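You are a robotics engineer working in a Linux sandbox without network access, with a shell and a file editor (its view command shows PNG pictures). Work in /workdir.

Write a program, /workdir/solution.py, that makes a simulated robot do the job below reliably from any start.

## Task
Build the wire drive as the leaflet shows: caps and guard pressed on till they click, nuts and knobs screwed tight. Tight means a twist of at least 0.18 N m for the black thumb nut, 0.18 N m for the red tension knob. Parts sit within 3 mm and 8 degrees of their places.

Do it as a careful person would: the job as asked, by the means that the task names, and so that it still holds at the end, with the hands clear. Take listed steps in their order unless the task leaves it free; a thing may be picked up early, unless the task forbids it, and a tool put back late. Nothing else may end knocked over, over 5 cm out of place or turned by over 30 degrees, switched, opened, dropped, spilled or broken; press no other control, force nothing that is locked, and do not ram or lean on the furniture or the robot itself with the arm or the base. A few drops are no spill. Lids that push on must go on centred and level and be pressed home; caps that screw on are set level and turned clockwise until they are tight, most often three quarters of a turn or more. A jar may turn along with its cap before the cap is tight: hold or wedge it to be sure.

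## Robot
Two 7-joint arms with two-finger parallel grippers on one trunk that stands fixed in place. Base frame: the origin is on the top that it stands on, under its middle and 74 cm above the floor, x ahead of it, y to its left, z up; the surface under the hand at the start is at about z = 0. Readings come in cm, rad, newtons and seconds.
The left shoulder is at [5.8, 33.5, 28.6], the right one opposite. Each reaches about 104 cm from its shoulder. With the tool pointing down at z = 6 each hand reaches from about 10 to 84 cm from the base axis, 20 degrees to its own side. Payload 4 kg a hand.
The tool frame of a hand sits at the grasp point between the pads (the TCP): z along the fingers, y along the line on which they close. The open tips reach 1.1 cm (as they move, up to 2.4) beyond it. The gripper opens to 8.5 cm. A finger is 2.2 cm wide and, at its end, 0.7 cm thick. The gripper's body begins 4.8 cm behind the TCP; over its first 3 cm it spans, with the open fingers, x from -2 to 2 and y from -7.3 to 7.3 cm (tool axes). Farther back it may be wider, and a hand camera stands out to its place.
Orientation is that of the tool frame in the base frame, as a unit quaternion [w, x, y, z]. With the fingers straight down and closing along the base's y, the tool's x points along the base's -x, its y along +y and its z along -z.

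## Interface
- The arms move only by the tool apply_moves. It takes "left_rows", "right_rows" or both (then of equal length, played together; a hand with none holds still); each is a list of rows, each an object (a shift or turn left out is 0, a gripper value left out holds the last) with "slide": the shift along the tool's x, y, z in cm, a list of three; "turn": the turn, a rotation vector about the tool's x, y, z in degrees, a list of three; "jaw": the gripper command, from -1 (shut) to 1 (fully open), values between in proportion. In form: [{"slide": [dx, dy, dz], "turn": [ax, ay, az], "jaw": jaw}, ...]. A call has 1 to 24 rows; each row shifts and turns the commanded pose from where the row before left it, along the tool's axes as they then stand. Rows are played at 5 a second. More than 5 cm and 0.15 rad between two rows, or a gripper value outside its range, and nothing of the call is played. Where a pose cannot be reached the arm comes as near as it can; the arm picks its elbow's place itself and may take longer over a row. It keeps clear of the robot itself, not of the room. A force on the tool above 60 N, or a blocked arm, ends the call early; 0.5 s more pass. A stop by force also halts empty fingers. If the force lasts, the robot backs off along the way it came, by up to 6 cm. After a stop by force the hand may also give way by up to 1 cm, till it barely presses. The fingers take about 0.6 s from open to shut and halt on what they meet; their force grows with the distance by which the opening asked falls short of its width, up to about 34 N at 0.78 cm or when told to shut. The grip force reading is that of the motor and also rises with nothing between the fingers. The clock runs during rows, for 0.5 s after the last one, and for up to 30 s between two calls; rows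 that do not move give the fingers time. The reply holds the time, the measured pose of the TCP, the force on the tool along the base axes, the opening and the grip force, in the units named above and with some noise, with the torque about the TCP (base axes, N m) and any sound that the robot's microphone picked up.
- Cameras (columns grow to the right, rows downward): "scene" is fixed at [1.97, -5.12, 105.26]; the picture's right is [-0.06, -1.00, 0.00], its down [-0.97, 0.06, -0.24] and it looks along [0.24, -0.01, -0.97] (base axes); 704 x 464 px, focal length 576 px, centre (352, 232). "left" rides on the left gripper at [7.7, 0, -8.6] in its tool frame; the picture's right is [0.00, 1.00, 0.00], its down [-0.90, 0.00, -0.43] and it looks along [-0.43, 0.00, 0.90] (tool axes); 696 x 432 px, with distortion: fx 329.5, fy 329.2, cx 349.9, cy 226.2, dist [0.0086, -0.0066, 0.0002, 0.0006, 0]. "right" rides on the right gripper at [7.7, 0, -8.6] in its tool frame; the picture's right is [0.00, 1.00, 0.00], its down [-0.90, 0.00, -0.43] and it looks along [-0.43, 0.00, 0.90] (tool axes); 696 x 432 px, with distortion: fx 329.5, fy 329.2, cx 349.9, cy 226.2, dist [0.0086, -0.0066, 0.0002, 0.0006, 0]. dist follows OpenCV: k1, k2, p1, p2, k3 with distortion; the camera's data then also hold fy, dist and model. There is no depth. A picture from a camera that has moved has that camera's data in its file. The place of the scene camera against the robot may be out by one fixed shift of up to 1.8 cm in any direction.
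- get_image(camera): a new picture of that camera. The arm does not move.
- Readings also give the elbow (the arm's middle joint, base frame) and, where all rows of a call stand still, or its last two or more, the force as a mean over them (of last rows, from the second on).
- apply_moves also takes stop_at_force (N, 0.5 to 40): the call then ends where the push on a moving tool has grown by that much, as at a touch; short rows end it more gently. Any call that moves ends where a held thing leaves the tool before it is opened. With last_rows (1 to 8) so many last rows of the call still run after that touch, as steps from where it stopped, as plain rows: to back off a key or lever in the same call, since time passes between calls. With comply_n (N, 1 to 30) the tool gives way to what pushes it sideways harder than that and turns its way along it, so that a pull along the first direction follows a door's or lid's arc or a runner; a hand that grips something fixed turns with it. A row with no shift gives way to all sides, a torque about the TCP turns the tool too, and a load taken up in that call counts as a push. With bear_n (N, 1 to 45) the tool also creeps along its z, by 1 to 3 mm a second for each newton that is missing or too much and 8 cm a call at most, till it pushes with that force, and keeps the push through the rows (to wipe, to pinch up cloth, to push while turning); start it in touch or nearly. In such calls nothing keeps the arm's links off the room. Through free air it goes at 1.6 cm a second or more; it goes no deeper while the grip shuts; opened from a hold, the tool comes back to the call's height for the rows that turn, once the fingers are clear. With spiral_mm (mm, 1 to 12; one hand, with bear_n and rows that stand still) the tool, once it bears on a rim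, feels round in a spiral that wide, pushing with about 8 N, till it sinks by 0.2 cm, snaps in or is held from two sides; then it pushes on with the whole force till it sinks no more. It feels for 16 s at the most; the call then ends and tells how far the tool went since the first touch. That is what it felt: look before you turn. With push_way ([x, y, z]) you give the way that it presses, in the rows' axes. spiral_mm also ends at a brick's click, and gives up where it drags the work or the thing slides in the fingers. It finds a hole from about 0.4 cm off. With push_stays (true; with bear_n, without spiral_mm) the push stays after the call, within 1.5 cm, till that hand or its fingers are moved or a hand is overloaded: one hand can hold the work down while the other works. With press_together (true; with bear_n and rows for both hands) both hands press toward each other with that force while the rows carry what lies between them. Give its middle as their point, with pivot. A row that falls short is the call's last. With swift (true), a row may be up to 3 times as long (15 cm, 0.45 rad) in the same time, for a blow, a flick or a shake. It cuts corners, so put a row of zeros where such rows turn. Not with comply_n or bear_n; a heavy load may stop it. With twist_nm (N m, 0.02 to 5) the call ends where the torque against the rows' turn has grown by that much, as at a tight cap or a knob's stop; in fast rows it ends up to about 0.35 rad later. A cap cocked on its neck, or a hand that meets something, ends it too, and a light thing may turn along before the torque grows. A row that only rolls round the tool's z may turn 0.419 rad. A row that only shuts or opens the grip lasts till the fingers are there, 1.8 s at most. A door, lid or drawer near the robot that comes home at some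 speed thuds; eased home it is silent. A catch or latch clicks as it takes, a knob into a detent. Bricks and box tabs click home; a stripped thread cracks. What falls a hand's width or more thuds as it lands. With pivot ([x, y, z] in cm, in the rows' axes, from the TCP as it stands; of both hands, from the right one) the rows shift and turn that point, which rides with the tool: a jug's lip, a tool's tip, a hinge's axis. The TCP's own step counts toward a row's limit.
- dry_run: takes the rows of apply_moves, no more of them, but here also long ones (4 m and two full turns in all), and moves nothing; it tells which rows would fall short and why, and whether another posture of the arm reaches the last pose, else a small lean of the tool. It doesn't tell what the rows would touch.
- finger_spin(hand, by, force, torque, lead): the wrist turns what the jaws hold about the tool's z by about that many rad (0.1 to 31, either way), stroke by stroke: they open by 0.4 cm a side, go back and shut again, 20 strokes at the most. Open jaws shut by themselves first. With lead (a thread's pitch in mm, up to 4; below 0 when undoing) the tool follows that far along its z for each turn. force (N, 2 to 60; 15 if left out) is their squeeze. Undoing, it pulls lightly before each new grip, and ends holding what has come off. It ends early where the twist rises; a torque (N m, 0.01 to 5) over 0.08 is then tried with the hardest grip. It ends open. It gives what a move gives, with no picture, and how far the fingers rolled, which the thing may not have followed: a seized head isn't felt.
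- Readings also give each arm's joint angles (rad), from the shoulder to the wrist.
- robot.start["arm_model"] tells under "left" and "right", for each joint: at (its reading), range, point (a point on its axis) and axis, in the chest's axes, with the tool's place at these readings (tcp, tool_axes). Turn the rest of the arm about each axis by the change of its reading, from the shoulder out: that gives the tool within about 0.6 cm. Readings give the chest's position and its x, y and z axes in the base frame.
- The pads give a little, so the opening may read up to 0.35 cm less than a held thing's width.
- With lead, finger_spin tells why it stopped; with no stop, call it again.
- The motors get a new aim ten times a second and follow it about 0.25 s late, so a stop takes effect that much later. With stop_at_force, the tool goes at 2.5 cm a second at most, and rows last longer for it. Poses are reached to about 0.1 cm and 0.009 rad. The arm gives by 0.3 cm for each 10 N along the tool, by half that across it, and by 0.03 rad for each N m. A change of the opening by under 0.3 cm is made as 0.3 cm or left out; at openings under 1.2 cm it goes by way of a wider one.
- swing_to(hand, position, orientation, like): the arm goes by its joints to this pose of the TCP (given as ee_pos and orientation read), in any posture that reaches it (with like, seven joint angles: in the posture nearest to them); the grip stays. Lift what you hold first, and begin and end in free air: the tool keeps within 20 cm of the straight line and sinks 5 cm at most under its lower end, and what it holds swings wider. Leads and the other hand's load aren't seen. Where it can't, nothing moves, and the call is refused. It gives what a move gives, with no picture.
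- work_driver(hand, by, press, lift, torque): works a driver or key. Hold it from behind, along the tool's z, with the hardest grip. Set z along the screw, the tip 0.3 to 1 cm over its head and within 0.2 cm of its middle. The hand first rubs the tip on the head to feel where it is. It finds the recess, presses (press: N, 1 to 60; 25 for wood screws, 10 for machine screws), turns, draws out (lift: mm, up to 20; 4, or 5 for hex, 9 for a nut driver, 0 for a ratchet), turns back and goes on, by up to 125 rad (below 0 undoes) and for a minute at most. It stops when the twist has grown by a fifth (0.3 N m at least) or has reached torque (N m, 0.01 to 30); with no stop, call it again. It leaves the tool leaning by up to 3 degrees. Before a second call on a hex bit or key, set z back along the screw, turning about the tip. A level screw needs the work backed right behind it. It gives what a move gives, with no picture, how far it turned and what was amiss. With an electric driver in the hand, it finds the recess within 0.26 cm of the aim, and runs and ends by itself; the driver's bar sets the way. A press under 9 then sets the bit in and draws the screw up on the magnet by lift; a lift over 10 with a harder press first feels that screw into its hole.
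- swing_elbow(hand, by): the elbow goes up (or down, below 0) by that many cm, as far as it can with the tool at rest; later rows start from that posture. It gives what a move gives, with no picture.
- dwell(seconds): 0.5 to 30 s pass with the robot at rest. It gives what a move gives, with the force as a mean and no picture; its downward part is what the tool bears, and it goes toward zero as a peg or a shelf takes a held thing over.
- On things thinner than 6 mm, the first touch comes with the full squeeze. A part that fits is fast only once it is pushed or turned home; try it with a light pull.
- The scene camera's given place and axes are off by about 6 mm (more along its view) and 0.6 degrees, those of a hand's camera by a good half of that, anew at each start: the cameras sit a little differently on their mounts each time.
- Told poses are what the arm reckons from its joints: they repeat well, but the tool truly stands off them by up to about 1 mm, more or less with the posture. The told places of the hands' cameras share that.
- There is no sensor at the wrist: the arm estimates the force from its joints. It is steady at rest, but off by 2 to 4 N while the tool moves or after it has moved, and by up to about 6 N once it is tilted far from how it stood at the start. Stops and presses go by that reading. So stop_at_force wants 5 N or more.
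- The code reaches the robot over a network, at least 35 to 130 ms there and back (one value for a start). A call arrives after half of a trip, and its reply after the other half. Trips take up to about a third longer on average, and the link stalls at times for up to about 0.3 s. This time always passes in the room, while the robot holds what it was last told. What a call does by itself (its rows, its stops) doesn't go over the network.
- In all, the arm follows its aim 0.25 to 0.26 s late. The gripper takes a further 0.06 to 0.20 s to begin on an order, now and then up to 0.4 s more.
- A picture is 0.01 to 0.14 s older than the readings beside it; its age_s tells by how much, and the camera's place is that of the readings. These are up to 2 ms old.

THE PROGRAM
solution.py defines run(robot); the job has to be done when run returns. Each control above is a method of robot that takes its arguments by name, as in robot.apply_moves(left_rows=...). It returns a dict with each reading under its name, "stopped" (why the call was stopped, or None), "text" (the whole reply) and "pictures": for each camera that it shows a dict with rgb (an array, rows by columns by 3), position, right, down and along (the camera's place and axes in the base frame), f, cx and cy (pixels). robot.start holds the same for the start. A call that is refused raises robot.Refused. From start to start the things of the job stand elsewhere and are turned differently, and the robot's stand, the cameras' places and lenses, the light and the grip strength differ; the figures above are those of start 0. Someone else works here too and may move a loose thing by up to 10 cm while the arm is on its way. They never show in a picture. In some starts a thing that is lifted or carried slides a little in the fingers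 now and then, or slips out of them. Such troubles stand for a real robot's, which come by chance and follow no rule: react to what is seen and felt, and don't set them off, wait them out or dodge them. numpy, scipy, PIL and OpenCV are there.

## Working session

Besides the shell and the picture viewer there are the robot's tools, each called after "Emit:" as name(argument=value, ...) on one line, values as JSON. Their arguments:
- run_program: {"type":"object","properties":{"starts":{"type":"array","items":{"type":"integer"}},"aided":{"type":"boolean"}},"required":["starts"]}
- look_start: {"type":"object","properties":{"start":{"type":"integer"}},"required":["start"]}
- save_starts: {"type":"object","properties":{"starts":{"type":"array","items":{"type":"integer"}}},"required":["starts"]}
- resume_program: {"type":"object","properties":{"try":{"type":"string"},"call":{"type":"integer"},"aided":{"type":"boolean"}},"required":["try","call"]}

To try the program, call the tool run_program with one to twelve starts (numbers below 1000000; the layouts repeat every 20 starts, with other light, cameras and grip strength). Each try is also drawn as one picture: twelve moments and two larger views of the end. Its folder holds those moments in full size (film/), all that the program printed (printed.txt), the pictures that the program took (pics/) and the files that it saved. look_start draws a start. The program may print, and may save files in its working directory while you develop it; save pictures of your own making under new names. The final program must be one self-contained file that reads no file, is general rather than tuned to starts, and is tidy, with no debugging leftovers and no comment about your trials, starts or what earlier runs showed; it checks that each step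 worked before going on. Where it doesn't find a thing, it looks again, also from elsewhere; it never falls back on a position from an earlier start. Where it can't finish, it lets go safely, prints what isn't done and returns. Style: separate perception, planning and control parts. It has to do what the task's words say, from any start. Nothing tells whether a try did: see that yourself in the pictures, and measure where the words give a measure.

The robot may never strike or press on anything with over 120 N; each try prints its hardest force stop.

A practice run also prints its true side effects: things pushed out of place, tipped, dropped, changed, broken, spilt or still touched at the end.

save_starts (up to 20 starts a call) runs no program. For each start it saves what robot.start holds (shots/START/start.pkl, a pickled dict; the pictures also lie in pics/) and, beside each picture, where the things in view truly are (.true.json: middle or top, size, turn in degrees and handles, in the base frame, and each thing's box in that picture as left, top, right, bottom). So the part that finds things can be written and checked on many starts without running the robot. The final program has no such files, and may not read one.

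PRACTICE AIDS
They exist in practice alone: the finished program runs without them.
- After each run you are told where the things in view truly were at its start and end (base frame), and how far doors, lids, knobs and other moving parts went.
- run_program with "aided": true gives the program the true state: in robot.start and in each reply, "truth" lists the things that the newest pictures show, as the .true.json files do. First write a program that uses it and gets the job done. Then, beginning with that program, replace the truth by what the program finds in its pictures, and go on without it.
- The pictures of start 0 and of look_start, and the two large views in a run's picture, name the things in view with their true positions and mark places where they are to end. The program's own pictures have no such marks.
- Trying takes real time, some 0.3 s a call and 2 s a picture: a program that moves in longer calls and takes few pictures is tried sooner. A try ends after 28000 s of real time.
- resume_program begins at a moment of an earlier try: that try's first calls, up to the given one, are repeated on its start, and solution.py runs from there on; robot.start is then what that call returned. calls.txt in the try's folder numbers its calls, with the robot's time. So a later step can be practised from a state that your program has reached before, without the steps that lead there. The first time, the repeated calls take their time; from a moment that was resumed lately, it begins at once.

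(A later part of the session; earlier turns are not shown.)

```bash
cd /workdir; cat src/00_head.py src/10_geometry.py src/20_product.py src/25_gripper.py
```

```text
"""Builds the four-roll wire drive with two arms.

Lengths are in cm and angles in rad. A pose is a 4 x 4 matrix. The file has
five parts: geometry, product (what the leaflet shows), perception, planning
and control.
"""
import re
from collections import Counter
from dataclasses import dataclass, replace
from functools import cached_property, lru_cache
from itertools import product

import cv2
import numpy as np
from scipy.spatial.transform import Rotation


# ----------------------------------------------------------------------------
# Geometry
# ----------------------------------------------------------------------------

UP = np.array([0.0, 0.0, 1.0])


def rotation(vector):
    return cv2.Rodrigues(np.asarray(vector, float).reshape(3))[0]


def rotation_vector(matrix):
    return Rotation.from_matrix(matrix).as_rotvec()


def pose(position=(0, 0, 0), axes=None):
    result = np.eye(4)
    result[:3, 3] = position
    if axes is not None:
        result[:3, :3] = axes
    return result


def upright(x, y, z=0.0, yaw=0.0):
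    return pose((x, y, z), rotation((0, 0, yaw)))


def inverse(T):
    return pose(-T[:3, :3].T @ T[:3, 3], T[:3, :3].T)


def carry(T, points):
    return np.asarray(points, float) @ T[:3, :3].T + T[:3, 3]


def raised(T, height):
    return pose(UP * height) @ T


def nudged(T, step):
    """The pose after a shift and a turn, both given in its own axes."""
    return T @ pose(step[:3], rotation(step[3:]))


def between(start, goal, share):
    turn = rotation_vector(start[:3, :3].T @ goal[:3, :3])
    return pose(start[:3, 3] + share * (goal - start)[:3, 3], start[:3, :3] @ rotation(share * turn))


def yaw_of(T):
    return np.arctan2(T[1, 0], T[0, 0])


def tilt_of(T):
    return np.arccos(np.clip(T[2, 2], -1, 1))


def wrapped(angle, period=2 * np.pi):
    return (angle + period / 2) % period - period / 2


def length(vector):
    return float(np.linalg.norm(vector))


def unit(vectors):
    return vectors / (np.linalg.norm(vectors, axis=-1, keepdims=True) + 1e-12)


def evenly(low, high, spacing):
    return np.linspace(low, high, int(np.ceil((high - low) / spacing)) + 1)


def line_samples(a, b, spacing):
    """Points along a line, clear of its ends, with its direction."""
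    a, b = np.asarray(a, float), np.asarray(b, float)
    count = max(1, int(length(b - a) / spacing))
    share = (np.arange(count) + 1.0) / (count + 1)
    return a + share[:, None] * (b - a), np.tile(unit(b - a), (count, 1))


def circle_samples(radius, z, x, y, spacing):
    count = max(12, int(2 * np.pi * radius / spacing))
    angle = 2 * np.pi * (np.arange(count) + 0.5) / count
    c, s = np.cos(angle), np.sin(angle)
    return (np.stack([x + radius * c, y + radius * s, 0 * c + z], 1),
            np.stack([-s, c, 0 * c], 1))


def slab_span(start, way, low, high):
    way = np.where(np.abs(way) < 1e-9, 1e-9, way)
    a, b = (low - start) / way, (high - start) / way
    return np.minimum(a, b), np.maximum(a, b)


@dataclass
class Ring:
    """A round patch on a level face; if it is sharp, its edge stands out."""
    radius: float
    z: float
    x: float = 0.0
    y: float = 0.0
    paint: str = ""
    sharp: bool = True

    def hull(self):
        return circle_samples(self.radius, self.z, self.x, self.y, 0.4)[0]

    def edges(self, eye, spacing):
        return [circle_samples(self.radius, self.z, self.x, self.y, spacing)] if self.sharp else []


@dataclass
class Outline:
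    """A polygon that shows on a level face; shade is +1 if light, -1 if dark."""
    corners: list
    z: float
    shade: int = 0

    def edges(self, eye, spacing):
        points = [(x, y, self.z) for x, y in self.corners]
        return [line_samples(a, b, spacing)
                for a, b in zip(points, points[1:] + points[:1])]


@dataclass
class Cylinder:
    """An upright cylinder; shows names those of its edges that stand out."""
    radius: float
    low: float
    high: float
    x: float = 0.0
    y: float = 0.0
    shows: str = "top sides foot"
    paint: str = ""

    def hull(self):
        return np.concatenate([circle_samples(self.radius, z, self.x, self.y, 0.4)[0]
                               for z in (self.low, self.high)])

    def edges(self, eye, spacing):
        found = [circle_samples(self.radius, z, self.x, self.y, spacing)
                 for name, z in (("top", self.high), ("foot", self.low))
                 if name in self.shows]
        dx, dy = eye[0] - self.x, eye[1] - self.y
        if "sides" in self.shows and np.hypot(dx, dy) > 2 * self.radius:
            half = np.arccos(self.radius / np.hypot(dx, dy))
            for angle in np.arctan2(dy, dx) + np.array([half, -half]):
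                x = self.x + self.radius * np.cos(angle)
                y = self.y + self.radius * np.sin(angle)
                found.append(line_samples((x, y, self.low), (x, y, self.high), spacing))
        return found

    def bounds(self, margin=0.0):
        return Box(self.radius, self.radius, self.low, self.high, self.x, self.y).bounds(margin)

    def surface(self, spacing):
        rings = [(self.radius, z) for z in evenly(self.low, self.high, spacing)]
        rings += [(radius, z) for radius in evenly(0, self.radius, spacing)[:-1]
                  for z in (self.low, self.high)]
        return np.concatenate([circle_samples(*ring, self.x, self.y, spacing)[0] for ring in rings])

    def hides(self, points, eye, margin):
        way = eye - points
        start = points[:, :2] - (self.x, self.y)
        a = (way[:, :2] ** 2).sum(1) + 1e-9
        b = (start * way[:, :2]).sum(1)
        root = b * b - a * ((start ** 2).sum(1) - (self.radius + margin) ** 2)
        half = np.sqrt(np.maximum(root, 0))
        near, far = slab_span(points[:, 2], way[:, 2], self.low - margin, self.high + margin)
        near, far = np.maximum(near, (-b - half) / a), np.minimum(far, (half - b) / a)
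        return (root > 0) & (far > np.maximum(near, 0))

    def distance(self, points):
        radial = np.hypot(points[:, 0] - self.x, points[:, 1] - self.y) - self.radius
        axial = np.maximum(self.low - points[:, 2], points[:, 2] - self.high)
        return np.where((radial > 0) & (axial > 0), np.hypot(radial, axial), np.maximum(radial, axial))


@dataclass
class Box:
    half_x: float
    half_y: float
    low: float
    high: float
    x: float = 0.0
    y: float = 0.0
    shows: str = "top sides foot"
    paint: str = ""

    def hull(self):
        return np.array([(x, y, z) for z in (self.low, self.high)
                         for x, y in rectangle(self.half_x, self.half_y, self.x, self.y)])

    def edges(self, eye, spacing):
        corners = rectangle(self.half_x, self.half_y, self.x, self.y)
        found = []
        for name, z in (("top", self.high), ("foot", self.low)):
            if name in self.shows:
                found += Outline(corners, z).edges(eye, spacing)
        if "sides" in self.shows:
            found += [line_samples((x, y, self.low), (x, y, self.high), spacing)
                      for x, y in corners]
        return found

    def bounds(self, margin=0.0):
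        return (np.array([self.x - self.half_x, self.y - self.half_y, self.low]) - margin,
                np.array([self.x + self.half_x, self.y + self.half_y, self.high]) + margin)

    def surface(self, spacing):
        low, high = self.bounds()
        grid = np.stack(np.meshgrid(*map(evenly, low, high, [spacing] * 3)), -1).reshape(-1, 3)
        return grid[self.distance(grid) > -1e-6]

    def hides(self, points, eye, margin):
        near, far = slab_span(points, eye - points, *self.bounds(margin))
        return far.min(1) > np.maximum(near.max(1), 0)

    def distance(self, points):
        low, high = self.bounds()
        outside = np.maximum(low - points, points - high)
        return np.where(outside.max(1) > 0,
                        np.linalg.norm(np.maximum(outside, 0), axis=1), outside.max(1))


def rectangle(half_x, half_y, x=0.0, y=0.0):
    return [(x - half_x, y - half_y), (x + half_x, y - half_y),
            (x + half_x, y + half_y), (x - half_x, y + half_y)]


def solids(shape):
    return [piece for piece in shape if isinstance(piece, (Cylinder, Box))]


def hidden(points, eye, bodies, margin):
    """Which points the bodies, pairs of shape and pose, hide from the eye."""
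    result = np.zeros(len(points), bool)
    for shape, T in bodies:
        back = inverse(T)
        local, local_eye = carry(back, points), carry(back, eye)
        for piece in solids(shape):
            result |= piece.hides(local, local_eye, margin)
    return result


def distance_to(points, bodies):
    """Each point's distance from the nearest of the bodies."""
    result = np.full(len(points), 99.0)
    for shape, T in bodies:
        local = carry(inverse(T), points)
        for piece in solids(shape):
            result = np.minimum(result, piece.distance(local))
    return result


# ----------------------------------------------------------------------------
# Product: the housing and the parts, as the leaflet shows them
# ----------------------------------------------------------------------------
# The housing's frame lies in the middle of its top plate, x along the arrow
# and y toward the motor. A part's frame lies in the middle of its underside.

PLATE_HEIGHT = 4.4
WIRE_Y, AXLE_Y, ARM_Y, SHAFT_Y = 1.275, -0.6, 3.155, -2.03
SOCKET_X, AXLE_X, PIVOT_X, STUD_X = 7.5, 3.6, 0.9, 6.3

PLATE = Outline(rectangle(9.3, 5.4), 0)
SOCKETS = [Outline(rectangle(0.84, 0.84, k * SOCKET_X, WIRE_Y), 0, -1) for k in (-1, 0, 1)]
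ARROW = Outline([(-2.266, -4.85), (0.987, -4.85), (0.987, -5.284), (2.46, -4.714),
                 (0.987, -4.144), (0.987, -4.578), (-2.266, -4.578)], 0, 1)
PINS = [Cylinder(0.5, 0, 1.85, 0, SHAFT_Y, "sides")] + [
    pin for k in (-1, 1) for pin in (
        Cylinder(0.5, 0, 2.3, k * AXLE_X, AXLE_Y, "sides"),
        Cylinder(0.3, 2.3, 3.3, k * AXLE_X, AXLE_Y, "sides"),
        Cylinder(0.3, 0, 1.95, k * PIVOT_X, ARM_Y, "sides"),
        Cylinder(0.3, 0, 2.05, k * STUD_X, ARM_Y, "sides"))]
CASE = [Box(9.3, 5.4, -PLATE_HEIGHT, 0, shows=""),
        Box(2.1, 5.2, -PLATE_HEIGHT, -0.1, 0, 10.5, shows="")]
HOUSING = [PLATE, ARROW] + SOCKETS + PINS + CASE

# The leaflet leans on a wedge. Its frame lies in the middle of its lower edge, x up its face.
LEAFLET_LEAN = np.radians(60)
LEAFLET = [Outline(rectangle(14.85, 21, 14.85), 0)] + [
    Box(4.95, 21, -0.58 * (34.65 - x), 0, x, shows="") for x in (4.95, 14.85, 24.75)]


@dataclass
class Hold:
    """A stretch of a part that the jaws can take; across is the way its faces look, if flat."""
    width: float
    start: tuple
    end: tuple
    across: tuple = ()


def sideways(width, low, high, across=()):
    return Hold(width, (0, 0, low), (0, 0, high), across)


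def endways(height, radius):
    return Hold(height, (-radius, 0, height / 2), (radius, 0, height / 2), (0, 0, 1))


@dataclass(eq=False)
class Kind:
    """A kind of part.

    It is fitted by the first of its holds, and looks the same after a turn by
    period (0 if round). falls lists the other ways in which it can rest, as the
    angle of its axis from the vertical and the side that is down, in degrees.
    """
    name: str
    shape: list
    paint: str
    holds: list
    period: float = 0.0
    falls: tuple = ()
    fastening: str = "loose"

    @cached_property
    def solids(self):
        return [(piece, piece.hull()) for piece in solids(self.shape)]

    @cached_property
    def rings(self):
        return [(piece, piece.hull()) for piece in self.shape
                if isinstance(piece, Ring) and piece.paint]

    @cached_property
    def hull(self):
        return np.concatenate([points for _, points in self.solids])

    @cached_property
    def core(self):
        """Points well inside the part, toward the top of each of its solids."""
        return np.concatenate([0.6 * points + 0.4 * points[points[:, 2] == piece.high].mean(0)
                               for piece, points in self.solids])

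    @cached_property
    def height(self):
        return self.hull[:, 2].max()

    @cached_property
    def middle(self):
        return UP * self.height / 2

    @cached_property
    def steadiness(self):
        """The tilt from which the part still falls back onto its underside."""
        return np.arctan2(self.shape[0].bounds()[1][:2].min(), self.height / 2)

    def settled(self, T):
        """Roughly how the part comes to rest when it is let go on the bench at this pose."""
        tilt = tilt_of(T)
        rest = min([0] + [np.radians(fall) for fall, _ in self.falls if tilt > self.steadiness],
                   key=lambda rest: abs(rest - tilt) + (rest == 0))
        axes = rotation(unit(np.cross(T[:3, 2], UP)) * (tilt - rest)) @ T[:3, :3]
        return self.resting(*carry(T, self.middle)[:2], axes)

    def resting(self, x, y, axes):
        """The pose with these axes, on the bench, with the middle over x and y."""
        offset = axes @ self.middle
        return pose((x - offset[0], y - offset[1], -(self.hull @ axes[2]).min()), axes)


def guide(colour):
    shape = [Box(0.8, 0.8, 0, 2.7, shows="sides foot", paint=colour),
             Box(0.8, 0.8, 2.7, 4.0, shows="top sides", paint=colour)]
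    shape += [Box(0.35, 0.2, 2.58, 2.98, x, 0, "", "brass") for x in (-1.15, 1.15)]
    return Kind(f"{colour} wire guide", shape, colour,
                [sideways(1.6, 1.5, 4.0, (0, 1, 0)), sideways(1.6, 3.05, 4.0, (1, 0, 0)),
                 endways(4.0, 0.8)],
                np.pi, ((90, 90), (76, 0), (180, 0)))


def disc(name, paint, radius, shape):
    """A gear or roll, which is the same on both faces."""
    shape = shape + [replace(ring, z=0) for ring in shape[1:]]
    return Kind(name, shape, paint, [sideways(2 * radius, 0, 1.15), endways(1.15, radius)],
                falls=((90, 0),))


def gear(size, radius):
    return disc(f"{size} gear", "brass", radius,
                [Cylinder(radius, 0, 1.12, shows="top sides", paint="brass"),
                 Ring(1.03, 1.16), Ring(0.54, 1.16, paint="hole")])


def cap(name, paint, radius, rim, top_radius, top):
    shape = [Cylinder(radius, 0, rim, paint=paint),
             Cylinder(top_radius, rim, top, shows="top", paint=paint),
             Ring(0.52, 0, paint="shaded"), Ring(0.52, top, paint="lit", sharp=False)]
    return Kind(name, shape, paint, [sideways(2 * radius, 0, rim), endways(top, top_radius)],
                falls=((90, 0), (180, 0)), fastening="click")


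BLUE_GUIDE, WHITE_GUIDE, GREEN_GUIDE = guide("blue"), guide("white"), guide("green")
SMALL_GEAR, LARGE_GEAR = gear("small", 1.6), gear("large", 2.2)
PRESSURE_ARM = Kind(
    "pressure arm",
    [Box(3.5, 0.9, 0, 1.15, paint="steel"), Cylinder(0.5, 1.15, 3.05, shows="sides", paint="steel"),
     Ring(0.35, 1.15, -2.7, 0, "hole"), Ring(0.35, 1.15, 2.7, 0, "hole")],
    "steel",
    [sideways(1.0, 1.3, 3.0)]
    + [Hold(width, (k * 3.5, 0, 0.57), (k * 1.5, 0, 0.57), across)
       for k in (-1, 1) for width, across in ((1.8, (0, 1, 0)), (1.15, (0, 0, 1)))],
    np.pi, ((90, 90), (115, 90)))
FEED_ROLL = disc(
    "grooved feed roll", "black", 1.85,
    [Cylinder(1.85, 0, 1.15, paint="black"), Ring(0.55, 1.15, paint="hole")])
PRESSURE_ROLL = disc(
    "pressure roll", "seal", 1.85,
    [Cylinder(1.83, 0, 1.12, shows="top sides", paint="steel"), Ring(1.39, 1.12, paint="seal"),
     Ring(0.86, 1.12, paint="steel"), Ring(0.56, 1.12, paint="hole")])
GUARD = cap("gear guard", "yellow", 1.5, 1.07, 1.2, 1.38)
AXLE_CAP = cap("axle cap", "orange", 0.85, 1.03, 0.7, 1.2)
THUMB_NUT = Kind(
    "black thumb nut",
    [Cylinder(0.75, 0, 1.58, paint="brass"), Cylinder(1.26, 1.58, 3.0, paint="black"),
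     Ring(0.4, 3.0, paint="brass")],
    "black", [sideways(2.5, 1.58, 3.0), endways(3.0, 0.75)],
    falls=((72, 0), (180, 0)), fastening="screw")
KNOB = Kind(
    "red tension knob",
    [Cylinder(0.7, 0, 1.16, paint="brass"), Cylinder(0.7, 1.16, 2.79, shows="sides", paint="red"),
     Cylinder(1.27, 2.79, 4.18, paint="red"), Ring(0.4, 4.18, paint="brass")],
    "red", [sideways(2.5, 2.79, 4.18), endways(4.18, 0.7)],
    falls=((79, 0), (180, 0)), fastening="screw")


@dataclass(eq=False)
class Seat:
    """A part's place on the housing, and how the fingers get there between its neighbours.

    Heights are those of the part's underside over the plate: z when it is home,
    entry where it first meets its pin or socket, and lowest where the fingers
    bring it before it sinks, is pressed or is screwed the rest of the way. The
    jaws close along the angle closing from the arrow, in degrees, with the
    fingertips the height tips above the underside.
    """
    kind: Kind
    x: float
    y: float
    z: float
    entry: float
    lowest: float
    closing: float
    tips: float

    @property
    def drops(self):
        """Whether the part is let go before it rests on anything."""
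        return self.kind in (FEED_ROLL, PRESSURE_ROLL, GUARD)

    def pose_on(self, housing, z=None):
        return housing @ upright(self.x, self.y, self.z if z is None else z)

    def body_on(self, housing):
        return self.kind.shape, self.pose_on(housing)


def pair(kind, x, y, z, entry, lowest, closing, tips):
    return [Seat(kind, k * x, y, z, entry, lowest, k * closing, tips) for k in (-1, 1)]


SEATS = (
    [Seat(kind, k * SOCKET_X, WIRE_Y, -0.8, 0, -0.8, 90, 3.0)
     for k, kind in ((-1, BLUE_GUIDE), (0, WHITE_GUIDE), (1, GREEN_GUIDE))]
    + [Seat(SMALL_GEAR, 0, SHAFT_Y, 0, 1.9, 0, 0, 0.4)]
    + pair(LARGE_GEAR, AXLE_X, AXLE_Y, 0, 3.3, 0, 90, 0.4)
    + pair(PRESSURE_ARM, AXLE_X, ARM_Y, 0, 2.05, 0, 90, 1.5)
    + pair(FEED_ROLL, AXLE_X, AXLE_Y, 1.16, 3.3, 1.9, 40, 0.55)
    + pair(PRESSURE_ROLL, AXLE_X, ARM_Y, 1.15, 3.1, 1.95, 20, 0.55)
    + [Seat(GUARD, 0, SHAFT_Y, 1.24, 1.9, 1.67, 0, 0.7)]
    + pair(AXLE_CAP, AXLE_X, ARM_Y, 2.46, 3.1, 2.59, 0, 0.3)
    + pair(THUMB_NUT, AXLE_X, AXLE_Y, 2.38, 3.3, 3.02, 0, 1.8)
    + pair(KNOB, STUD_X, ARM_Y, 1.18, 2.05, 1.77, -80, 3.0))

FULL_OPENING = 8.53


def tip_reach(opening):
    """How far the fingertips stand beyond the TCP at this opening."""
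    return np.sqrt(5.67 ** 2 - (opening / 2 - 0.55) ** 2) - 3.22


def gripper_shape(opening):
    """The fingers, palm, camera and wrist in the tool's frame."""
    tip, half = tip_reach(opening), opening / 2
    shape = [Box(2.0, 7.0, -9.5, -4.8), Cylinder(4.0, -15, -9.5), Cylinder(5.0, -35, -15)]
    for k in (-1, 1):
        shape += [Box(1.1, 0.33, tip - 3.75, tip, 0, k * (half + 0.33)),
                  Box(0.75, 0.16, tip - 3.75, tip - 0.4, 0, k * (half + 0.82)),
                  Box(0.75, 0.16, tip - 3.75, tip - 0.9, 0, k * (half + 1.14)),
                  Box(1.4, 1.6, tip - 5.5, tip - 3.7, 0, k * (half + 1.6)),
                  Box(1.9, 2.4, -4.8, tip - 5.3, 0, k * (half + 2.4))]
    return shape


CAMERA_BODY = Box(2.8, 2.2, -12.5, -7.8, 7.8, 0)



def robot_feet(start):
    """The columns on which the arms stand and the pole between them, as bodies."""
    chest = np.array(start["chest position"])
    columns = [chest + model["point"][0] for model in
               (start["arm_model"]["left"], start["arm_model"]["right"])]
    pole = [Cylinder(4.7, 0, 8), Box(9, 2.7, 8, 10.5, -1.8), Cylinder(2.0, 10, 110)]
    return ([([Cylinder(4.7, 0, 34)], upright(x, y)) for x, y, _ in columns]
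            + [(pole, upright(*chest[:2]))])
```

```bash
cd /workdir; cat src/30_edges.py src/35_fit.py
```

```text
# ----------------------------------------------------------------------------
# Perception
# ----------------------------------------------------------------------------

TABLE_COLOUR = np.array([0.82, 1.0, 0.84], np.float32)
PAINTS = {
    # red less green, blue less yellow, tolerance, share that glare leaves, brightness range
    "table": (-0.165, -0.065, 0.075, 1.0, 0.3, 1.4),
    "blue": (-0.32, 0.48, 0.2, 0.6, 0.2, 9), "green": (-0.5, -0.17, 0.15, 0.6, 0.15, 9),
    "brass": (0.13, -0.45, 0.16, 0.45, 0.15, 9), "yellow": (0.15, -0.66, 0.15, 0.7, 0.3, 9),
    "orange": (0.41, -0.52, 0.15, 0.65, 0.3, 9), "red": (0.58, -0.33, 0.16, 0.65, 0.2, 9),
    "seal": (0.58, -0.31, 0.13, 0.28, 0.3, 9), "black": (0.04, -0.07, 0.13, 1.0, -1, 0.95),
    "white": (0.01, -0.05, 0.13, 1.0, 0.6, 9), "steel": (0.02, -0.04, 0.14, 1.0, 0.3, 9),
    "plate": (-0.03, -0.06, 0.09, 1.0, 0.2, 0.95), "hole": (0.0, -0.1, 2.0, 1.0, -1, 0.7)}


class View:
    """A picture with its camera; mount corrects the camera's told pose."""

    def __init__(self, picture, mount=np.zeros(6), blockers=()):
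        axes = np.array([picture[name] for name in ("right", "down", "along")], float).T
        left, _, right = np.linalg.svd(axes)
        self.told = pose(picture["position"], left @ right)
        self.focal = np.array([picture["f"], picture.get("fy", picture["f"])])
        self.centre = np.array([picture["cx"], picture["cy"]])
        self.distortion = np.array(picture.get("dist", np.zeros(5)), float)
        self.image = cv2.GaussianBlur(picture["rgb"].astype(np.float32), (0, 0), 0.7)
        self.blockers = list(blockers)
        self.remount(mount)

    def remount(self, mount):
        self.pose = nudged(self.told, mount)
        self.eye = self.pose[:3, 3]

    def project(self, points):
        local = (np.asarray(points, float) - self.eye) @ self.pose[:3, :3]
        depth = np.maximum(local[..., 2], 1e-3)
        x, y = np.clip(local[..., 0] / depth, -2, 2), np.clip(local[..., 1] / depth, -2, 2)
        k1, k2, p1, p2, k3 = self.distortion
        r2 = x * x + y * y
        gain = 1 + r2 * (k1 + r2 * (k2 + r2 * k3))
        bent = [x * gain + 2 * p1 * x * y + p2 * (r2 + 2 * x * x),
                y * gain + 2 * p2 * x * y + p1 * (r2 + 2 * y * y)]
        return np.stack(bent, -1) * self.focal + self.centre

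    def on_level(self, pixels, z):
        """The points at height z that show in these pixels."""
        plain = (np.asarray(pixels, float).reshape(-1, 1, 2) - self.centre) / self.focal
        plain = cv2.undistortPoints(plain, np.eye(3), self.distortion).reshape(-1, 2)
        ways = np.c_[plain, np.ones(len(plain))] @ self.pose[:3, :3].T
        return self.eye + ways * ((z - self.eye[2]) / np.minimum(ways[:, 2], -1e-3))[:, None]

    def inside(self, pixels, border=4):
        rows, columns = self.image.shape[:2]
        return ((pixels > border) & (pixels < (columns - border, rows - border))).all(-1)

    def colours(self, pixels):
        grid = np.asarray(pixels, np.float32)
        grid = grid.reshape(-1, grid.shape[-2], 2)
        values = cv2.remap(self.image, grid, None, cv2.INTER_CUBIC,
                           borderMode=cv2.BORDER_REPLICATE)
        return values.reshape(*np.shape(pixels)[:-1], 3)

    @cached_property
    def tints(self):
        """Hue and brightness of each pixel, with the bench top as the standard."""
        pixels = self.image[::4, ::4].reshape(-1, 3)
        greenness = (2 * pixels[:, 1] - pixels[:, 0] - pixels[:, 2]) / (pixels.sum(1) + 30)
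        typical = np.percentile(greenness, 85)
        bench = np.median(pixels[np.abs(greenness - typical) <= 0.2 * abs(typical)], 0)
        image = self.image * (TABLE_COLOUR / np.maximum(bench, 1))
        brightness = image.max(2)
        red, green, blue = np.moveaxis(image, 2, 0) / (brightness + 0.08)
        return np.stack([red - green, blue - (red + green) / 2, brightness], 2)

    def sees(self, points, others=(), margin=0.1):
        return (self.inside(self.project(points))
                & ~hidden(points, self.eye, self.blockers + list(others), margin))


def likeness(tints, paint):
    """From 0 to 1, how well the tints agree with a paint."""
    red, blue, tolerance, faded, darkest, lightest = PAINTS[paint]
    faded = faded + max(0.75 - faded, 0) * np.clip((1.45 - tints[..., 2]) / 0.7, 0, 1)
    share = np.clip((tints[..., 0] * red + tints[..., 1] * blue) / (red ** 2 + blue ** 2), faded, 1)
    distance = np.hypot(tints[..., 0] - share * red, tints[..., 1] - share * blue) / tolerance
    within = np.minimum(tints[..., 2] - darkest, lightest - tints[..., 2])
    return np.clip(2 * (1.25 - distance), 0, 1) * np.clip(0.5 + 5 * within, 0, 1)


class Edges:
    """The edges of a shape that one view shows when the shape has pose T."""

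    def __init__(self, view, shape, T, others=(), spacing=0.15):
        eye = carry(inverse(T), view.eye)
        runs = [(points, ways, np.full(len(points), getattr(piece, "shade", 0)))
                for piece in shape for points, ways in piece.edges(eye, spacing)]
        points, ways, shades = (np.concatenate(column) for column in zip(*runs))
        seen = (~hidden(points, eye, [(shape, np.eye(4))], -0.02)
                & view.sees(carry(T, points), others))
        self.view = view
        self.points, self.ways, self.shades = points[seen], ways[seen], shades[seen]

    def __len__(self):
        return len(self.points)

    def place(self, T):
        """Pixels of the edge points, and the normals toward the inner side."""
        pixels = self.view.project(carry(T, self.points))
        along = unit(self.view.project(carry(T, self.points + 0.01 * self.ways)) - pixels)
        return pixels, np.stack([along[:, 1], -along[:, 0]], 1)

    def contrast(self, change):
        """Edge strength from colour changes shaped (points, samples, 3)."""
        shades = self.shades[:, None]
        return np.where(shades == 0, np.linalg.norm(change, axis=2),
                        np.maximum(change.sum(2) * shades / np.sqrt(3), 0))

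    def measure(self, T, reach):
        """Finds the picture's edge within reach pixels across each model edge."""
        pixels, self.normals = self.place(T)
        steps = np.arange(-reach - 0.5, reach + 0.75, 0.25)
        profile = self.view.colours(pixels[:, None] + steps[:, None] * self.normals[:, None])
        strength = self.contrast(profile[:, 4:] - profile[:, :-4])
        steps = steps[2:-2]
        peak = np.zeros(strength.shape, bool)
        peak[:, 1:-1] = ((strength[:, 1:-1] >= strength[:, :-2])
                         & (strength[:, 1:-1] > strength[:, 2:]))
        merit = peak * np.sqrt(strength) * np.exp(-0.5 * (steps / reach) ** 2)
        best = np.clip(merit.argmax(1), 1, len(steps) - 2)
        index = np.arange(len(best))
        before, top, after = (strength[index, best + k] for k in (-1, 0, 1))
        shift = np.clip(0.5 * (before - after) / np.minimum(before - 2 * top + after, -1e-6), -1, 1)
        self.found = pixels + (steps[best] + 0.25 * shift)[:, None] * self.normals
        self.weights = peak[index, best] * np.clip((top - 2.5) / 8, 0, 1)

    def misfit(self, T):
        """Distances in pixels between the model's edges and the measured ones."""
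        return ((self.view.project(carry(T, self.points)) - self.found) * self.normals).sum(1)


FIXED = 1e-4    # the spread of an unknown that a fit is not to change


def shifted(T, step, axes, middle):
    """The pose after a shift along the axes and a turn about its point middle."""
    point = carry(T, middle)
    return pose(point + axes @ step[:3], rotation(axes @ step[3:])) @ pose(-point) @ T


def solve(misfit, start, spread, weights, tolerance):
    """Robust least squares that keeps each unknown within about its spread of zero."""
    base = misfit(start)
    slopes = np.stack([(misfit(start + 1e-4 * way) - base) / 1e-4
                       for way in np.eye(len(start))], 1)
    prior = (0.8 / np.asarray(spread)) ** 2
    step = np.zeros(len(start))
    for _ in range(8):
        trust = weights / (1 + ((base + slopes @ step) / tolerance) ** 2)
        step = -np.linalg.solve(slopes.T @ (slopes * trust[:, None]) + np.diag(prior),
                                slopes.T @ (trust * base) + prior * start)
    return start + step


def agreement(edge_sets, T):
    """The share of the model's edge points that have a picture edge on them."""
    hits = [(np.abs(edges.misfit(T)) < 1.0) & (edges.weights > 0.15) for edges in edge_sets]
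    return float(np.concatenate(hits).mean())


def fit_edges(views, shape, guess, spread, others=(), reaches=(5, 3, 2, 1.5),
              axes=np.eye(3), middle=np.zeros(3), spacing=0.15):
    """Fits a shape's pose to the views; returns the pose and its agreement."""
    def posed(step):
        return shifted(guess, step, axes, middle)

    step = np.zeros(6)
    for reach in reaches:
        edge_sets = [Edges(view, shape, posed(step), others, spacing) for view in views]
        edge_sets = [edges for edges in edge_sets if len(edges) >= 8]
        if not edge_sets:
            return guess, 0.0
        for edges in edge_sets:
            edges.measure(posed(step), reach)
        step = solve(lambda s: np.concatenate([edges.misfit(posed(s)) for edges in edge_sets]),
                     step, spread, np.concatenate([edges.weights for edges in edge_sets]),
                     0.3 * reach)
    return posed(step), agreement(edge_sets, posed(step))


def search_edges(view, shape, poses, others=(), spacing=0.2):
    """Of poses near the first one, that whose edges are the strongest."""
    edges = Edges(view, shape, poses[0], others, spacing)
    if len(edges) < 8:
        return poses[0]
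    stack = np.array(poses)
    pixels = view.project(edges.points @ stack[:, :3, :3].transpose(0, 2, 1) + stack[:, None, :3, 3])
    normals = edges.place(poses[0])[1]
    change = view.colours(pixels + normals) - view.colours(pixels - normals)
    strength = edges.contrast(change.transpose(1, 0, 2))
    return poses[int(np.minimum(strength, 30).sum(0).argmax())]


def lattice(*spans):
    """All combinations of steps, given as (limit, pitch) pairs; zero comes first."""
    axes = [pitch * np.arange(-round(limit / pitch), round(limit / pitch) + 1)
            for limit, pitch in spans]
    steps = np.stack(np.meshgrid(*axes), -1).reshape(-1, len(spans))
    return steps[np.argsort(np.abs(steps).sum(1))]


def locate_housing(views, fitted=()):
    """The housing's pose and agreement, found by its grey plate with the white arrow."""
    cell, half = 0.3, 42
    x, y = np.meshgrid(np.arange(0, 70, cell), np.arange(-48, 48, cell))

    def stencil(corners, yaw):
        canvas = np.zeros((8 * half + 1, 8 * half + 1), np.float32)
        corners = np.array(corners) @ rotation((0, 0, yaw))[:2, :2].T
        cv2.fillPoly(canvas, [np.int32(np.round(4 * (corners / cell + half)))], 1)
        canvas = cv2.blur(canvas, (5, 5))[::4, ::4]
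        return canvas / canvas.sum()

    stencils = [(yaw, stencil(PLATE.corners, yaw), stencil(ARROW.corners, yaw))
                for yaw in np.radians(np.arange(0, 360, 4))]
    points = np.stack([x, y, np.full_like(x, PLATE_HEIGHT)], -1)
    results = []
    for view in views:
        seen = view.sees(points.reshape(-1, 3), margin=0.4).reshape(x.shape)
        tints = cv2.remap(view.tints, np.float32(view.project(points)), None, cv2.INTER_LINEAR)
        grey = np.float32(likeness(tints, "plate") * seen)
        white = np.float32(likeness(tints, "white") * seen * (tints[..., 2] > 1.0))
        matches = []
        for yaw, plate, arrow in stencils:
            score = (cv2.matchTemplate(grey, plate, cv2.TM_CCORR) ** 3
                     * cv2.matchTemplate(white, arrow, cv2.TM_CCORR))
            _, best, _, (column, row) = cv2.minMaxLoc(score)
            matches.append((best, *points[row + half, column + half], yaw))
        results += [find_housing(view, upright(*match[1:]), fitted, limit=1.0)
                    for match in sorted(matches)[-5:]]
    return max(results, key=lambda result: result[1])


def find_housing(view, guess, fitted=(), others=(), limit=0.6):
    """The pose of the housing with these seats filled as one view shows it, and the agreement."""
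    others = [seat.body_on(guess) for seat in fitted] + list(others)
    pitch = length(view.eye - guess[:3, 3]) / 250
    poses = [guess @ upright(x, y, 0, yaw)
             for x, y, yaw in lattice((limit, pitch), (limit, pitch), (0.03, 0.015))]
    guess = search_edges(view, HOUSING, poses, others, 0.5)
    return fit_edges([view], HOUSING, guess, (0.5, 0.5, 0.3, FIXED, FIXED, 0.05), others,
                     (4, 2.5, 1.5), spacing=0.25)


def calibrate(view_sets, housing):
    """Finds the housing's pose and each camera's mount from its views of the housing."""
    housing = upright(housing[0, 3], housing[1, 3], PLATE_HEIGHT, yaw_of(housing))
    pairs = [(k, view) for k, views in enumerate(view_sets) for view in views]
    edge_sets, kept = [], []
    for k, view in pairs:
        seen_at, agreed = find_housing(view, housing, limit=1.2)
        edges = Edges(view, HOUSING, seen_at, spacing=0.25)
        if agreed > 0.6 and len(edges) > 30:
            edges.measure(seen_at, 1.5)
            edge_sets.append(edges)
            kept.append(k)
    if any(kept.count(k) < 3 for k in range(len(view_sets))):
        return None

    def misfit(values):
        T = housing @ upright(*values[:4])
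        for k, edges in zip(kept, edge_sets):
            edges.view.remount(values[4 + 6 * k:10 + 6 * k])
        return np.concatenate([edges.misfit(T) for edges in edge_sets])

    spread = [1, 1, 0.01, 0.1] + [0.5, 0.5, 0.5, 0.01, 0.01, 0.01] * len(view_sets)
    weights = np.concatenate([edges.weights for edges in edge_sets])
    values = np.zeros(len(spread))
    for tolerance in (5, 1, 0.7):
        values = solve(misfit, values, spread, weights, tolerance)
    mounts = values[4:].reshape(-1, 6)
    for k, view in pairs:
        view.remount(mounts[k])
    return housing @ upright(*values[:4]), mounts
```

```bash
cd /workdir; cat src/40_detect.py src/45_bench.py src/50_reach.py
```

```text
@dataclass(eq=False)
class Sighting:
    kind: Kind
    pose: np.ndarray
    score: float = 1.0

    @property
    def middle(self):
        return carry(self.pose, self.kind.middle)

    @property
    def body(self):
        return self.kind.shape, self.pose

    def rests_like(self, other):
        return abs(tilt_of(self.pose) - tilt_of(other.pose)) < 0.1

    def is_near(self, other):
        turn = rotation_vector(self.pose[:3, :3] @ other.pose[:3, :3].T)
        return self.rests_like(other) and length(self.middle - other.middle) < 0.6 and length(turn) < 0.3


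def fill_hull(canvas, pixels, value):
    hull = cv2.convexHull(np.int32(np.round(np.clip(pixels, -3000, 3000) * 8)))
    cv2.fillConvexPoly(canvas, hull, value, shift=3)


def covered(view, bodies, margin):
    """The pixels that the bodies take up, each grown by a margin in cm."""
    canvas = np.zeros(view.image.shape[:2], np.uint8)
    for shape, T in bodies:
        for piece in solids(shape):
            points = piece.hull()
            points = carry(T, points + margin * np.sign(points - points.mean(0)))
            if ((points - view.eye) @ view.pose[:3, 2]).min() > 0.5:
                fill_hull(canvas, view.project(points), 1)
    return canvas


class Blob:
    """A thing that stands out from the bench in a view, at a millimetre to the pixel."""
    SIZE = 110
    CODES = {paint: code for code, paint in enumerate([*PAINTS, "lit", "shaded"], 2)}

    def __init__(self, view, pixel, mask, blind):
        self.view, self.pixel = view, np.asarray(pixel, float)
        self.point = view.on_level(pixel, 1.3)[0]
        self.zoom = 10 * (self.point - view.eye) @ view.pose[:3, 2] / view.focal[0]
        warp = np.c_[self.zoom * np.eye(2), self.SIZE / 2 - self.zoom * self.pixel]
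        size = (self.SIZE, self.SIZE)
        self.mask = cv2.warpAffine(np.float32(mask), warp, size) > 0.5
        self.open = cv2.warpAffine(blind, warp, size, borderValue=1) == 0
        tints = cv2.warpAffine(view.tints, warp, size)
        self.likeness = {paint: np.float16(likeness(tints, paint)) for paint in PAINTS}
        light = tints[..., 2] / np.percentile(tints[self.mask, 2], 85)
        self.likeness["lit"] = np.float16(np.clip((light - 0.72) / 0.12, 0, 1))
        self.likeness["shaded"] = 1 - self.likeness["lit"]
        self.rim = max(1.0, 1.1 * self.zoom)
        self.whole = bool(self.open[depth_within(~self.mask) < 2 * self.rim].all())

    def draw(self, kind, T):
        """A picture of paint codes; 1 marks steel flanks, which mirror the bench."""
        canvas = np.zeros((self.SIZE, self.SIZE), np.uint8)
        eye = carry(inverse(T), self.view.eye)
        layers = sorted(kind.solids, key=lambda layer: -length(layer[1].mean(0) - eye))
        rings = [ring for ring in kind.rings if (eye[2] > ring[0].z) == (ring[0].z > 0)]
        for piece, points in layers + rings:
            points = carry(T, points)
            pixels = (self.view.project(points) - self.pixel) * self.zoom + self.SIZE / 2
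            if piece.paint == "steel" and not isinstance(piece, Ring):
                fill_hull(canvas, pixels, 1)
                pixels = pixels[points[:, 2] >= points[:, 2].mean()]
            fill_hull(canvas, pixels, self.CODES[piece.paint])
        return canvas

    def score(self, kind, T):
        """From 0 to 1, how well the part's outline and paints agree with the blob."""
        canvas = self.draw(kind, T)
        drawn, painted = canvas > 0, canvas > 1
        if (self.open & painted).sum() < 0.75 * painted.sum() + 1:
            return 0.0
        excess = depth_within(~drawn)[self.mask]
        lack = (depth_within(drawn) * np.where(painted, 1, 0.25))[self.open & ~self.mask & drawn]
        wrong = np.clip(np.r_[excess, lack] / self.rim - 0.5, 0, 1).sum() / self.mask.sum()
        score = np.exp(-2.5 * wrong)
        for paint in {piece.paint for piece in kind.shape if piece.paint}:
            core = self.open & (depth_within(canvas == self.CODES[paint]) > self.rim)
            weight = 0.9 if paint == kind.paint else 0.55 * min(1, core.sum() / 20)
            score *= 1 - weight * (1 - self.likeness[paint][core].sum(dtype=float) / max(core.sum(), 1))
        return float(score)

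    def spot(self, kind, axes):
        """Where a part rests with these axes if its outline is centred on the blob."""
        x, y, _ = self.view.on_level(self.pixel, kind.middle[2])[0]
        moments = cv2.moments(np.uint8(self.draw(kind, kind.resting(x, y, axes)) > 0))
        off = np.array([moments["m10"], moments["m01"]]) / max(moments["m00"], 1) - self.SIZE / 2
        drawn, wanted = self.view.on_level([self.pixel + off / self.zoom, self.pixel], 1.5)
        return np.array([x, y]) + (wanted - drawn)[:2]


def depth_within(mask):
    return cv2.distanceTransform(np.uint8(mask), cv2.DIST_L2, 3)


def find_blobs(view, bodies):
    """The small things that a view shows on the bench, apart from the known bodies."""
    blind = covered(view, view.blockers, 0.45) | covered(view, bodies, 0.3)
    bare = likeness(view.tints, "table") > 0.5
    contrast = np.linalg.norm(view.tints[..., :2] - np.float32(PAINTS["table"][:2]), axis=2)
    fringe = contrast < 0.35 * cv2.dilate(contrast, np.ones((3, 3)))
    mask = np.uint8(~bare & ~fringe & (blind == 0))
    blobs = []
    for outline in cv2.findContours(mask, cv2.RETR_LIST, cv2.CHAIN_APPROX_NONE)[0]:
        if cv2.contourArea(outline, oriented=True) > -20:
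            continue
        moments = cv2.moments(outline)
        pixel = np.array([moments["m10"], moments["m01"]]) / moments["m00"]
        point = view.on_level(pixel, 1.0)[0]
        area = moments["m00"] * ((point - view.eye) @ view.pose[:3, 2] / view.focal[0]) ** 2
        if not 1.2 < area < 30 or length(point - view.eye) > 75:
            continue
        filled = cv2.drawContours(np.zeros_like(mask), [outline], 0, 1, cv2.FILLED)
        around = cv2.dilate(filled, np.ones((9, 9))) > cv2.dilate(filled, np.ones((3, 3)))
        if bare[around].mean() > 0.6:
            blobs.append(Blob(view, pixel, filled, blind))
    return blobs


def match(blobs, kind, tilt, side):
    """The likeliest sighting of a kind that rests with this tilt toward this side."""
    def score(T):
        return float(np.mean([blob.score(kind, T) for blob in blobs]))

    lean = rotation((0, np.radians(tilt), 0)) @ rotation((0, 0, np.radians(side)))
    period = 2 * np.pi if tilt % 180 else kind.period
    rests = [rotation((0, 0, yaw)) @ lean for yaw in np.arange(0, period + 0.01, 0.26)]
    poses = [kind.resting(*np.median([blob.spot(kind, axes) for blob in blobs], 0), axes)
             for axes in rests]
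    best = max((Sighting(kind, T, score(T)) for T in poses), key=lambda found: found.score)
    ways = np.diag([1, 1, 0, 0, 0, 0.6])[[0, 1, 5] if period else [0, 1]]
    for size in (0.4, 0.2, 0.1, 0.05) if best.score > 0.15 else ():
        for way in np.r_[ways, -ways]:
            T = shifted(best.pose, size * way, np.eye(3), kind.middle)
            if (better := score(T)) > best.score:
                best = Sighting(kind, T, better)
    return best


def identify(blobs, kinds, thorough):
    """Sightings that could explain the blobs of one thing; it stands unless it clearly lies."""
    blobs = sorted(blobs, key=lambda blob: (not blob.whole, blob.zoom))
    blobs = blobs[:min(3, max(1, sum(blob.whole for blob in blobs)))]
    kinds = [kind for kind in kinds
             if max(blob.likeness[kind.paint][blob.mask].mean() for blob in blobs) > 0.12]
    sightings = [match(blobs, kind, 0, 0) for kind in kinds]
    if thorough or all(found.score < 0.8 for found in sightings):
        for kind in kinds:
            for tilt, side in kind.falls:
                sightings.append(match(blobs, kind, tilt, side))
                sightings[-1].score *= 0.85 if thorough or tilt < 80 else 0.7
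    return sightings


def find_parts(views, bodies, kinds, thorough=False):
    """Rival sightings of these kinds for each unknown thing that the views show on the bench."""
    groups = []
    for blob in (blob for view in views for blob in find_blobs(view, bodies)):
        group = next((group for group in groups if length(group[0].point - blob.point) < 2.6), None)
        if group:
            group.append(blob)
        else:
            groups.append([blob])
    return [found for group in groups for found in identify(group, kinds, thorough)
            if found.score > 0.35]


def share_showing(paint, part, view, others):
    """How much of the part's place shows this paint; 0 if the view cannot tell."""
    points = carry(part.pose, part.kind.core)
    seen = view.sees(points, others, margin=0.2)
    if seen.mean() < 0.5 or length(part.middle - view.eye) > 60:
        return 0.0
    columns, rows = np.int32(np.round(view.project(points[seen]))).T
    return float(likeness(view.tints[rows, columns], paint).mean())


def has_gone(part, view, others):
    return share_showing("table", part, view, others) > 0.65


def refine(part, view, others):
    """A loose part as a close view shows it; the score is the agreement of its edges."""
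    turns = part.kind.period or tilt_of(part.pose) > 0.1
    spread = (0.4, 0.4, FIXED, FIXED, FIXED, 0.15 if turns else FIXED)
    return Sighting(part.kind, *fit_edges([view], part.kind.shape, part.pose, spread, others,
                                          (8, 5, 3, 2, 1.5), middle=part.kind.middle))


def examine(part, view, others):
    """As refine, but the part may turn out to rest in another way than was thought."""
    seen = refine(part, view, others)
    rivals = [(found.score, refine(found, view, others))
              for found in find_parts([view], others, [part.kind], thorough=True)
              if length(found.middle - part.middle) < 2]
    _, best = max(rivals, key=lambda rival: rival[0] * rival[1].score, default=(0, seen))
    return best if best.score > seen.score + 0.1 or not best.rests_like(part) else seen


def refine_held(load, view, tool):
    """A part in the fingers, in the tool's frame.

    One view can hardly tell a shift across the pads from one along the fingers,
    so a small shift is taken as the first, and a large one as a slide. A part
    that is held by a round stretch may also have turned about that.
    """
    def fit(limits, spread):
        steps = lattice(*[(limit, 0.05) for limit in limits], (play, 0.025))
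        poses = [tool @ pose(step[:3]) @ load.pose @ upright(0, 0, 0, step[3]) for step in steps]
        T, agreed = fit_edges([view], kind.shape, search_edges(view, kind.shape, poses),
                              (*spread, FIXED, FIXED, 0.05 if play else FIXED), (), (5, 3, 2, 1.5),
                              tool[:3, :3], kind.middle)
        return Sighting(kind, inverse(tool) @ T, agreed)

    kind = load.kind
    play = 0.3 if kind.period and not kind.holds[0].across else 0
    firm = fit((0, 0, 0), (0.1, 0.1, FIXED))
    slid = fit((0, 0.1, 0.7), (FIXED, 0.1, 0.2))
    slide = (slid.middle - load.middle)[2]
    return slid if not -0.3 < slide < 0.2 and slid.score > firm.score - 0.05 else firm


def find_on_seat(seat, view, housing, others):
    """The seat's part at whatever height it stands on its pin or in its socket."""
    kind, others = seat.kind, others + [(PINS, housing)]
    poses = [seat.pose_on(housing, z) for z in np.arange(seat.z, seat.entry + 0.1, 0.08)]
    spread = (0.02, 0.02, 0.2, 0.02, 0.02, 0.03 if kind.period else FIXED)
    home, other = (
        Sighting(kind, *fit_edges([view], kind.shape, guess, spread, others, (3, 2, 1.5)))
        for guess in (poses[0], search_edges(view, kind.shape, poses, others)))
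    seen = other if other.score > home.score + 0.05 else home
    return seen if share_showing(kind.paint, seen, view, []) > 0.3 else replace(seen, score=0.0)


class BenchMap:
    """Which square centimetres of the bench the views show bare, and which show paper."""
    CORNER = np.array([-5.0, -70.0])

    def __init__(self, views):
        x, y = np.meshgrid(np.arange(110.0), np.arange(140.0))
        self.points = np.stack([x + self.CORNER[0], y + self.CORNER[1], 0 * x], -1)
        self.bare = np.zeros(x.shape, bool)
        self.paper = np.zeros(x.shape, bool)
        for view in views:
            seen = view.sees(self.points.reshape(-1, 3), margin=0.5).reshape(x.shape)
            tints = cv2.remap(view.tints, np.float32(view.project(self.points)), None,
                              cv2.INTER_LINEAR)
            self.bare |= seen & (likeness(tints, "table") > 0.5)
            self.paper |= seen & (likeness(tints, "white") > 0.5) & (tints[..., 2] > 1.1)

    def wall(self):
        """The wall as a body, taken to begin where the bench is no longer seen."""
        beyond = (self.bare.sum(0) < 10) & (self.points[0, :, 0] > 40)
        return [Box(10, 100, -10, 100)], upright(self.points[0, beyond.argmax(), 0] + 11, 0)

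    def leaflet(self):
        """Roughly, the pose of the leaflet: a wide strip of paper with bare bench around it."""
        evidence = np.float32(self.paper & ~self.bare) - self.bare
        best = (100, None)
        for yaw in np.radians(np.arange(-30, 31, 2)):
            offsets = np.stack(np.meshgrid(*[np.arange(-26, 27)] * 2, [0]), -1)[:, :, 0]
            x, y, _ = np.moveaxis(offsets @ rotation((0, 0, yaw)), 2, 0)
            strip = (x > 0) & (x < 7) & (np.abs(y) < 21)
            apron = (x > -3) & (x < 3) & (np.abs(y) < 24) & ~strip
            scores = cv2.filter2D(evidence, -1, np.float32(strip) - 0.5 * apron)
            _, score, _, (column, row) = cv2.minMaxLoc(scores)
            if score > best[0]:
                best = score, upright(*self.points[row, column, :2], 0.5, yaw)
        return None if best[1] is None else best[1] @ pose(axes=rotation((0, -LEAFLET_LEAN, 0)))


class Bench:
    """What is known to be on the bench."""

    def __init__(self, start):
        self.fixtures = robot_feet(start)
        self.map = BenchMap([])
        self.housing = None
        self.fitted = []
        self.loose = []

    def fitted_bodies(self):
        return [seat.body_on(self.housing) for seat in self.fitted]

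    def fixed_bodies(self):
        return self.fixtures + [(PINS + CASE, self.housing)] + self.fitted_bodies()

    def bodies(self, without=None):
        return self.fixed_bodies() + [part.body for part in self.loose if part is not without]

    def parts(self, kind):
        return [part for part in self.loose if part.kind is kind]

    def skyline(self):
        """The height of the tallest thing that a carried part has to clear."""
        tops = [PLATE_HEIGHT + seat.z + seat.kind.height for seat in self.fitted]
        tops += [carry(part.pose, part.kind.hull)[:, 2].max() for part in self.loose]
        return max(tops + [PLATE_HEIGHT + pin.high for pin in PINS])

    def unfitted(self, held=None):
        """How many parts of each kind have to be somewhere on the bench."""
        return (Counter(seat.kind for seat in SEATS if seat not in self.fitted)
                - Counter([held.kind] if held else []))

    def missing(self, held=None):
        return self.unfitted(held) - Counter(part.kind for part in self.loose)

    def chart(self, views):
        """Finds the bare bench, the wall, the leaflet and the parts."""
        self.map = BenchMap(views)
        self.fixtures.append(self.map.wall())
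        if (guess := self.map.leaflet()) is not None:
            seen_at, _ = fit_edges(views, LEAFLET, guess, (1, 1, FIXED, FIXED, FIXED, 0.03),
                                   reaches=(12, 8, 5, 3), spacing=1.0)
            self.fixtures.append((LEAFLET, seen_at))
        self.revise(views)

    def revise(self, views, held=None):
        """Forgets the parts that have gone from their places and looks for those that are missing."""
        self.loose = [part for part in self.loose if not any(
            has_gone(part, view, self.bodies(without=part)) for view in views)]
        if not self.missing(held):
            return
        wanted = self.unfitted(held)
        rivals = self.loose + find_parts(views, self.bodies(), list(wanted))
        self.loose = []
        for found in sorted(rivals, key=lambda found: -found.score):
            if wanted[found.kind] and all(length(found.middle - part.middle) > 1.6 for part in self.loose):
                self.loose.append(found)
                wanted[found.kind] -= 1

# ----------------------------------------------------------------------------
# Planning
# ----------------------------------------------------------------------------

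UPPER_ARM, FOREARM = 42.1, 31.4
WRIST = 30.95                   # from the TCP back to the wrist's middle
REACH = (25.3, 71.0)            # usable distances from shoulder to wrist
TWIST_LIMIT = np.radians(80)    # usable ranges of the three wrist joints
BEND = np.radians([3, 110])
ROLL_LIMIT = np.radians(168)


def tool_axes(heading, lean=0.0, bank=0.0):
    """Fingers down, with the camera toward heading; a lean about the closing line raises it."""
    level = rotation((0, 0, heading)) @ np.diag([1.0, -1.0, -1.0])
    return level @ rotation((bank, 0, 0)) @ rotation((0, lean, 0))


def tool_pose(position, heading, lean=0.0):
    return pose(position, tool_axes(heading, lean))


def heading_of(T):
    return np.arctan2(T[0, 1], -T[1, 1])


class Arm:
    """What one arm can reach, and the ways along which it gets there."""

    def __init__(self, name, start):
        model = start["arm_model"][name]
        self.name = name
        self.side = 1 if name == "left" else -1
        self.shoulder = np.array(start["chest position"]) + model["point"][0]
        self.shoulder[2] = start["chest position"][2] + model["point"][1][2]

    def to_wrist(self, T):
        return T[:3, 3] - WRIST * T[:3, 2] - self.shoulder

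    def bearing(self, T):
        way = self.to_wrist(T)
        return np.arctan2(way[1], way[0])

    def wrist_angles(self, T):
        """The twist, bend and roll of the wrist, with the elbow up."""
        span, way = length(self.to_wrist(T)), unit(self.to_wrist(T))
        elbow_axis = unit(np.array([-way[1], way[0], 0]))
        dip = (span ** 2 + FOREARM ** 2 - UPPER_ARM ** 2) / (2 * span * FOREARM)
        forearm = rotation(np.arccos(np.clip(dip, -1, 1)) * elbow_axis) @ way
        hinge = np.cross(forearm, T[:3, 2])
        return (np.arctan2(elbow_axis @ T[:3, 2], elbow_axis @ hinge),
                np.arctan2(length(hinge), forearm @ T[:3, 2]),
                np.arctan2(hinge @ T[:3, 0], -hinge @ T[:3, 1]))

    def roll(self, T):
        return self.wrist_angles(T)[2]

    def wrist_copes(self, T):
        twist, bend, roll = self.wrist_angles(T)
        return abs(twist) <= TWIST_LIMIT and BEND[0] <= bend <= BEND[1] and abs(roll) <= ROLL_LIMIT

    def reaches(self, T):
        return REACH[0] <= length(self.to_wrist(T)) <= REACH[1] and self.wrist_copes(T)

    def eased(self, T):
        """The pose, moved outward and made more upright as far as the arm needs."""
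        for share in np.linspace(0, 1, 11):
            result = between(T, tool_pose(T[:3, 3], heading_of(T)), share)
            way = self.to_wrist(result)
            needed = np.sqrt(max(REACH[0] ** 2 - way[2] ** 2, 0)) - length(way[:2])
            result[:2, 3] += max(needed, 0) * unit(way[:2])
            if self.wrist_copes(result):
                break
        return result

    def route(self, start, goal, roll, step):
        """Poses from start, where the wrist has this roll, to goal that keep off the arm's limits."""
        roll += wrapped(self.roll(start) - roll)
        spin = wrapped(heading_of(goal) - heading_of(start))
        swept = self.roll(goal) - roll + wrapped(self.bearing(goal) - self.bearing(start))
        if abs(spin) > 0.5 or length((goal - start)[:3, 3]) > 15:
            spin = swept + wrapped(spin - swept)
        lean = rotation_vector(start[:3, :3].T @ rotation((0, 0, -spin)) @ goal[:3, :3])
        shift = goal[:3, 3] - start[:3, 3]
        count = int(np.ceil(max(length(shift) / step, np.hypot(spin, length(lean)) / 0.13, 1)))
        return [self.eased(pose(start[:3, 3] + share * shift, rotation((0, 0, share * spin))
                                @ start[:3, :3] @ rotation(share * lean)))
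                for share in np.arange(1, count) / count] + [goal]
```

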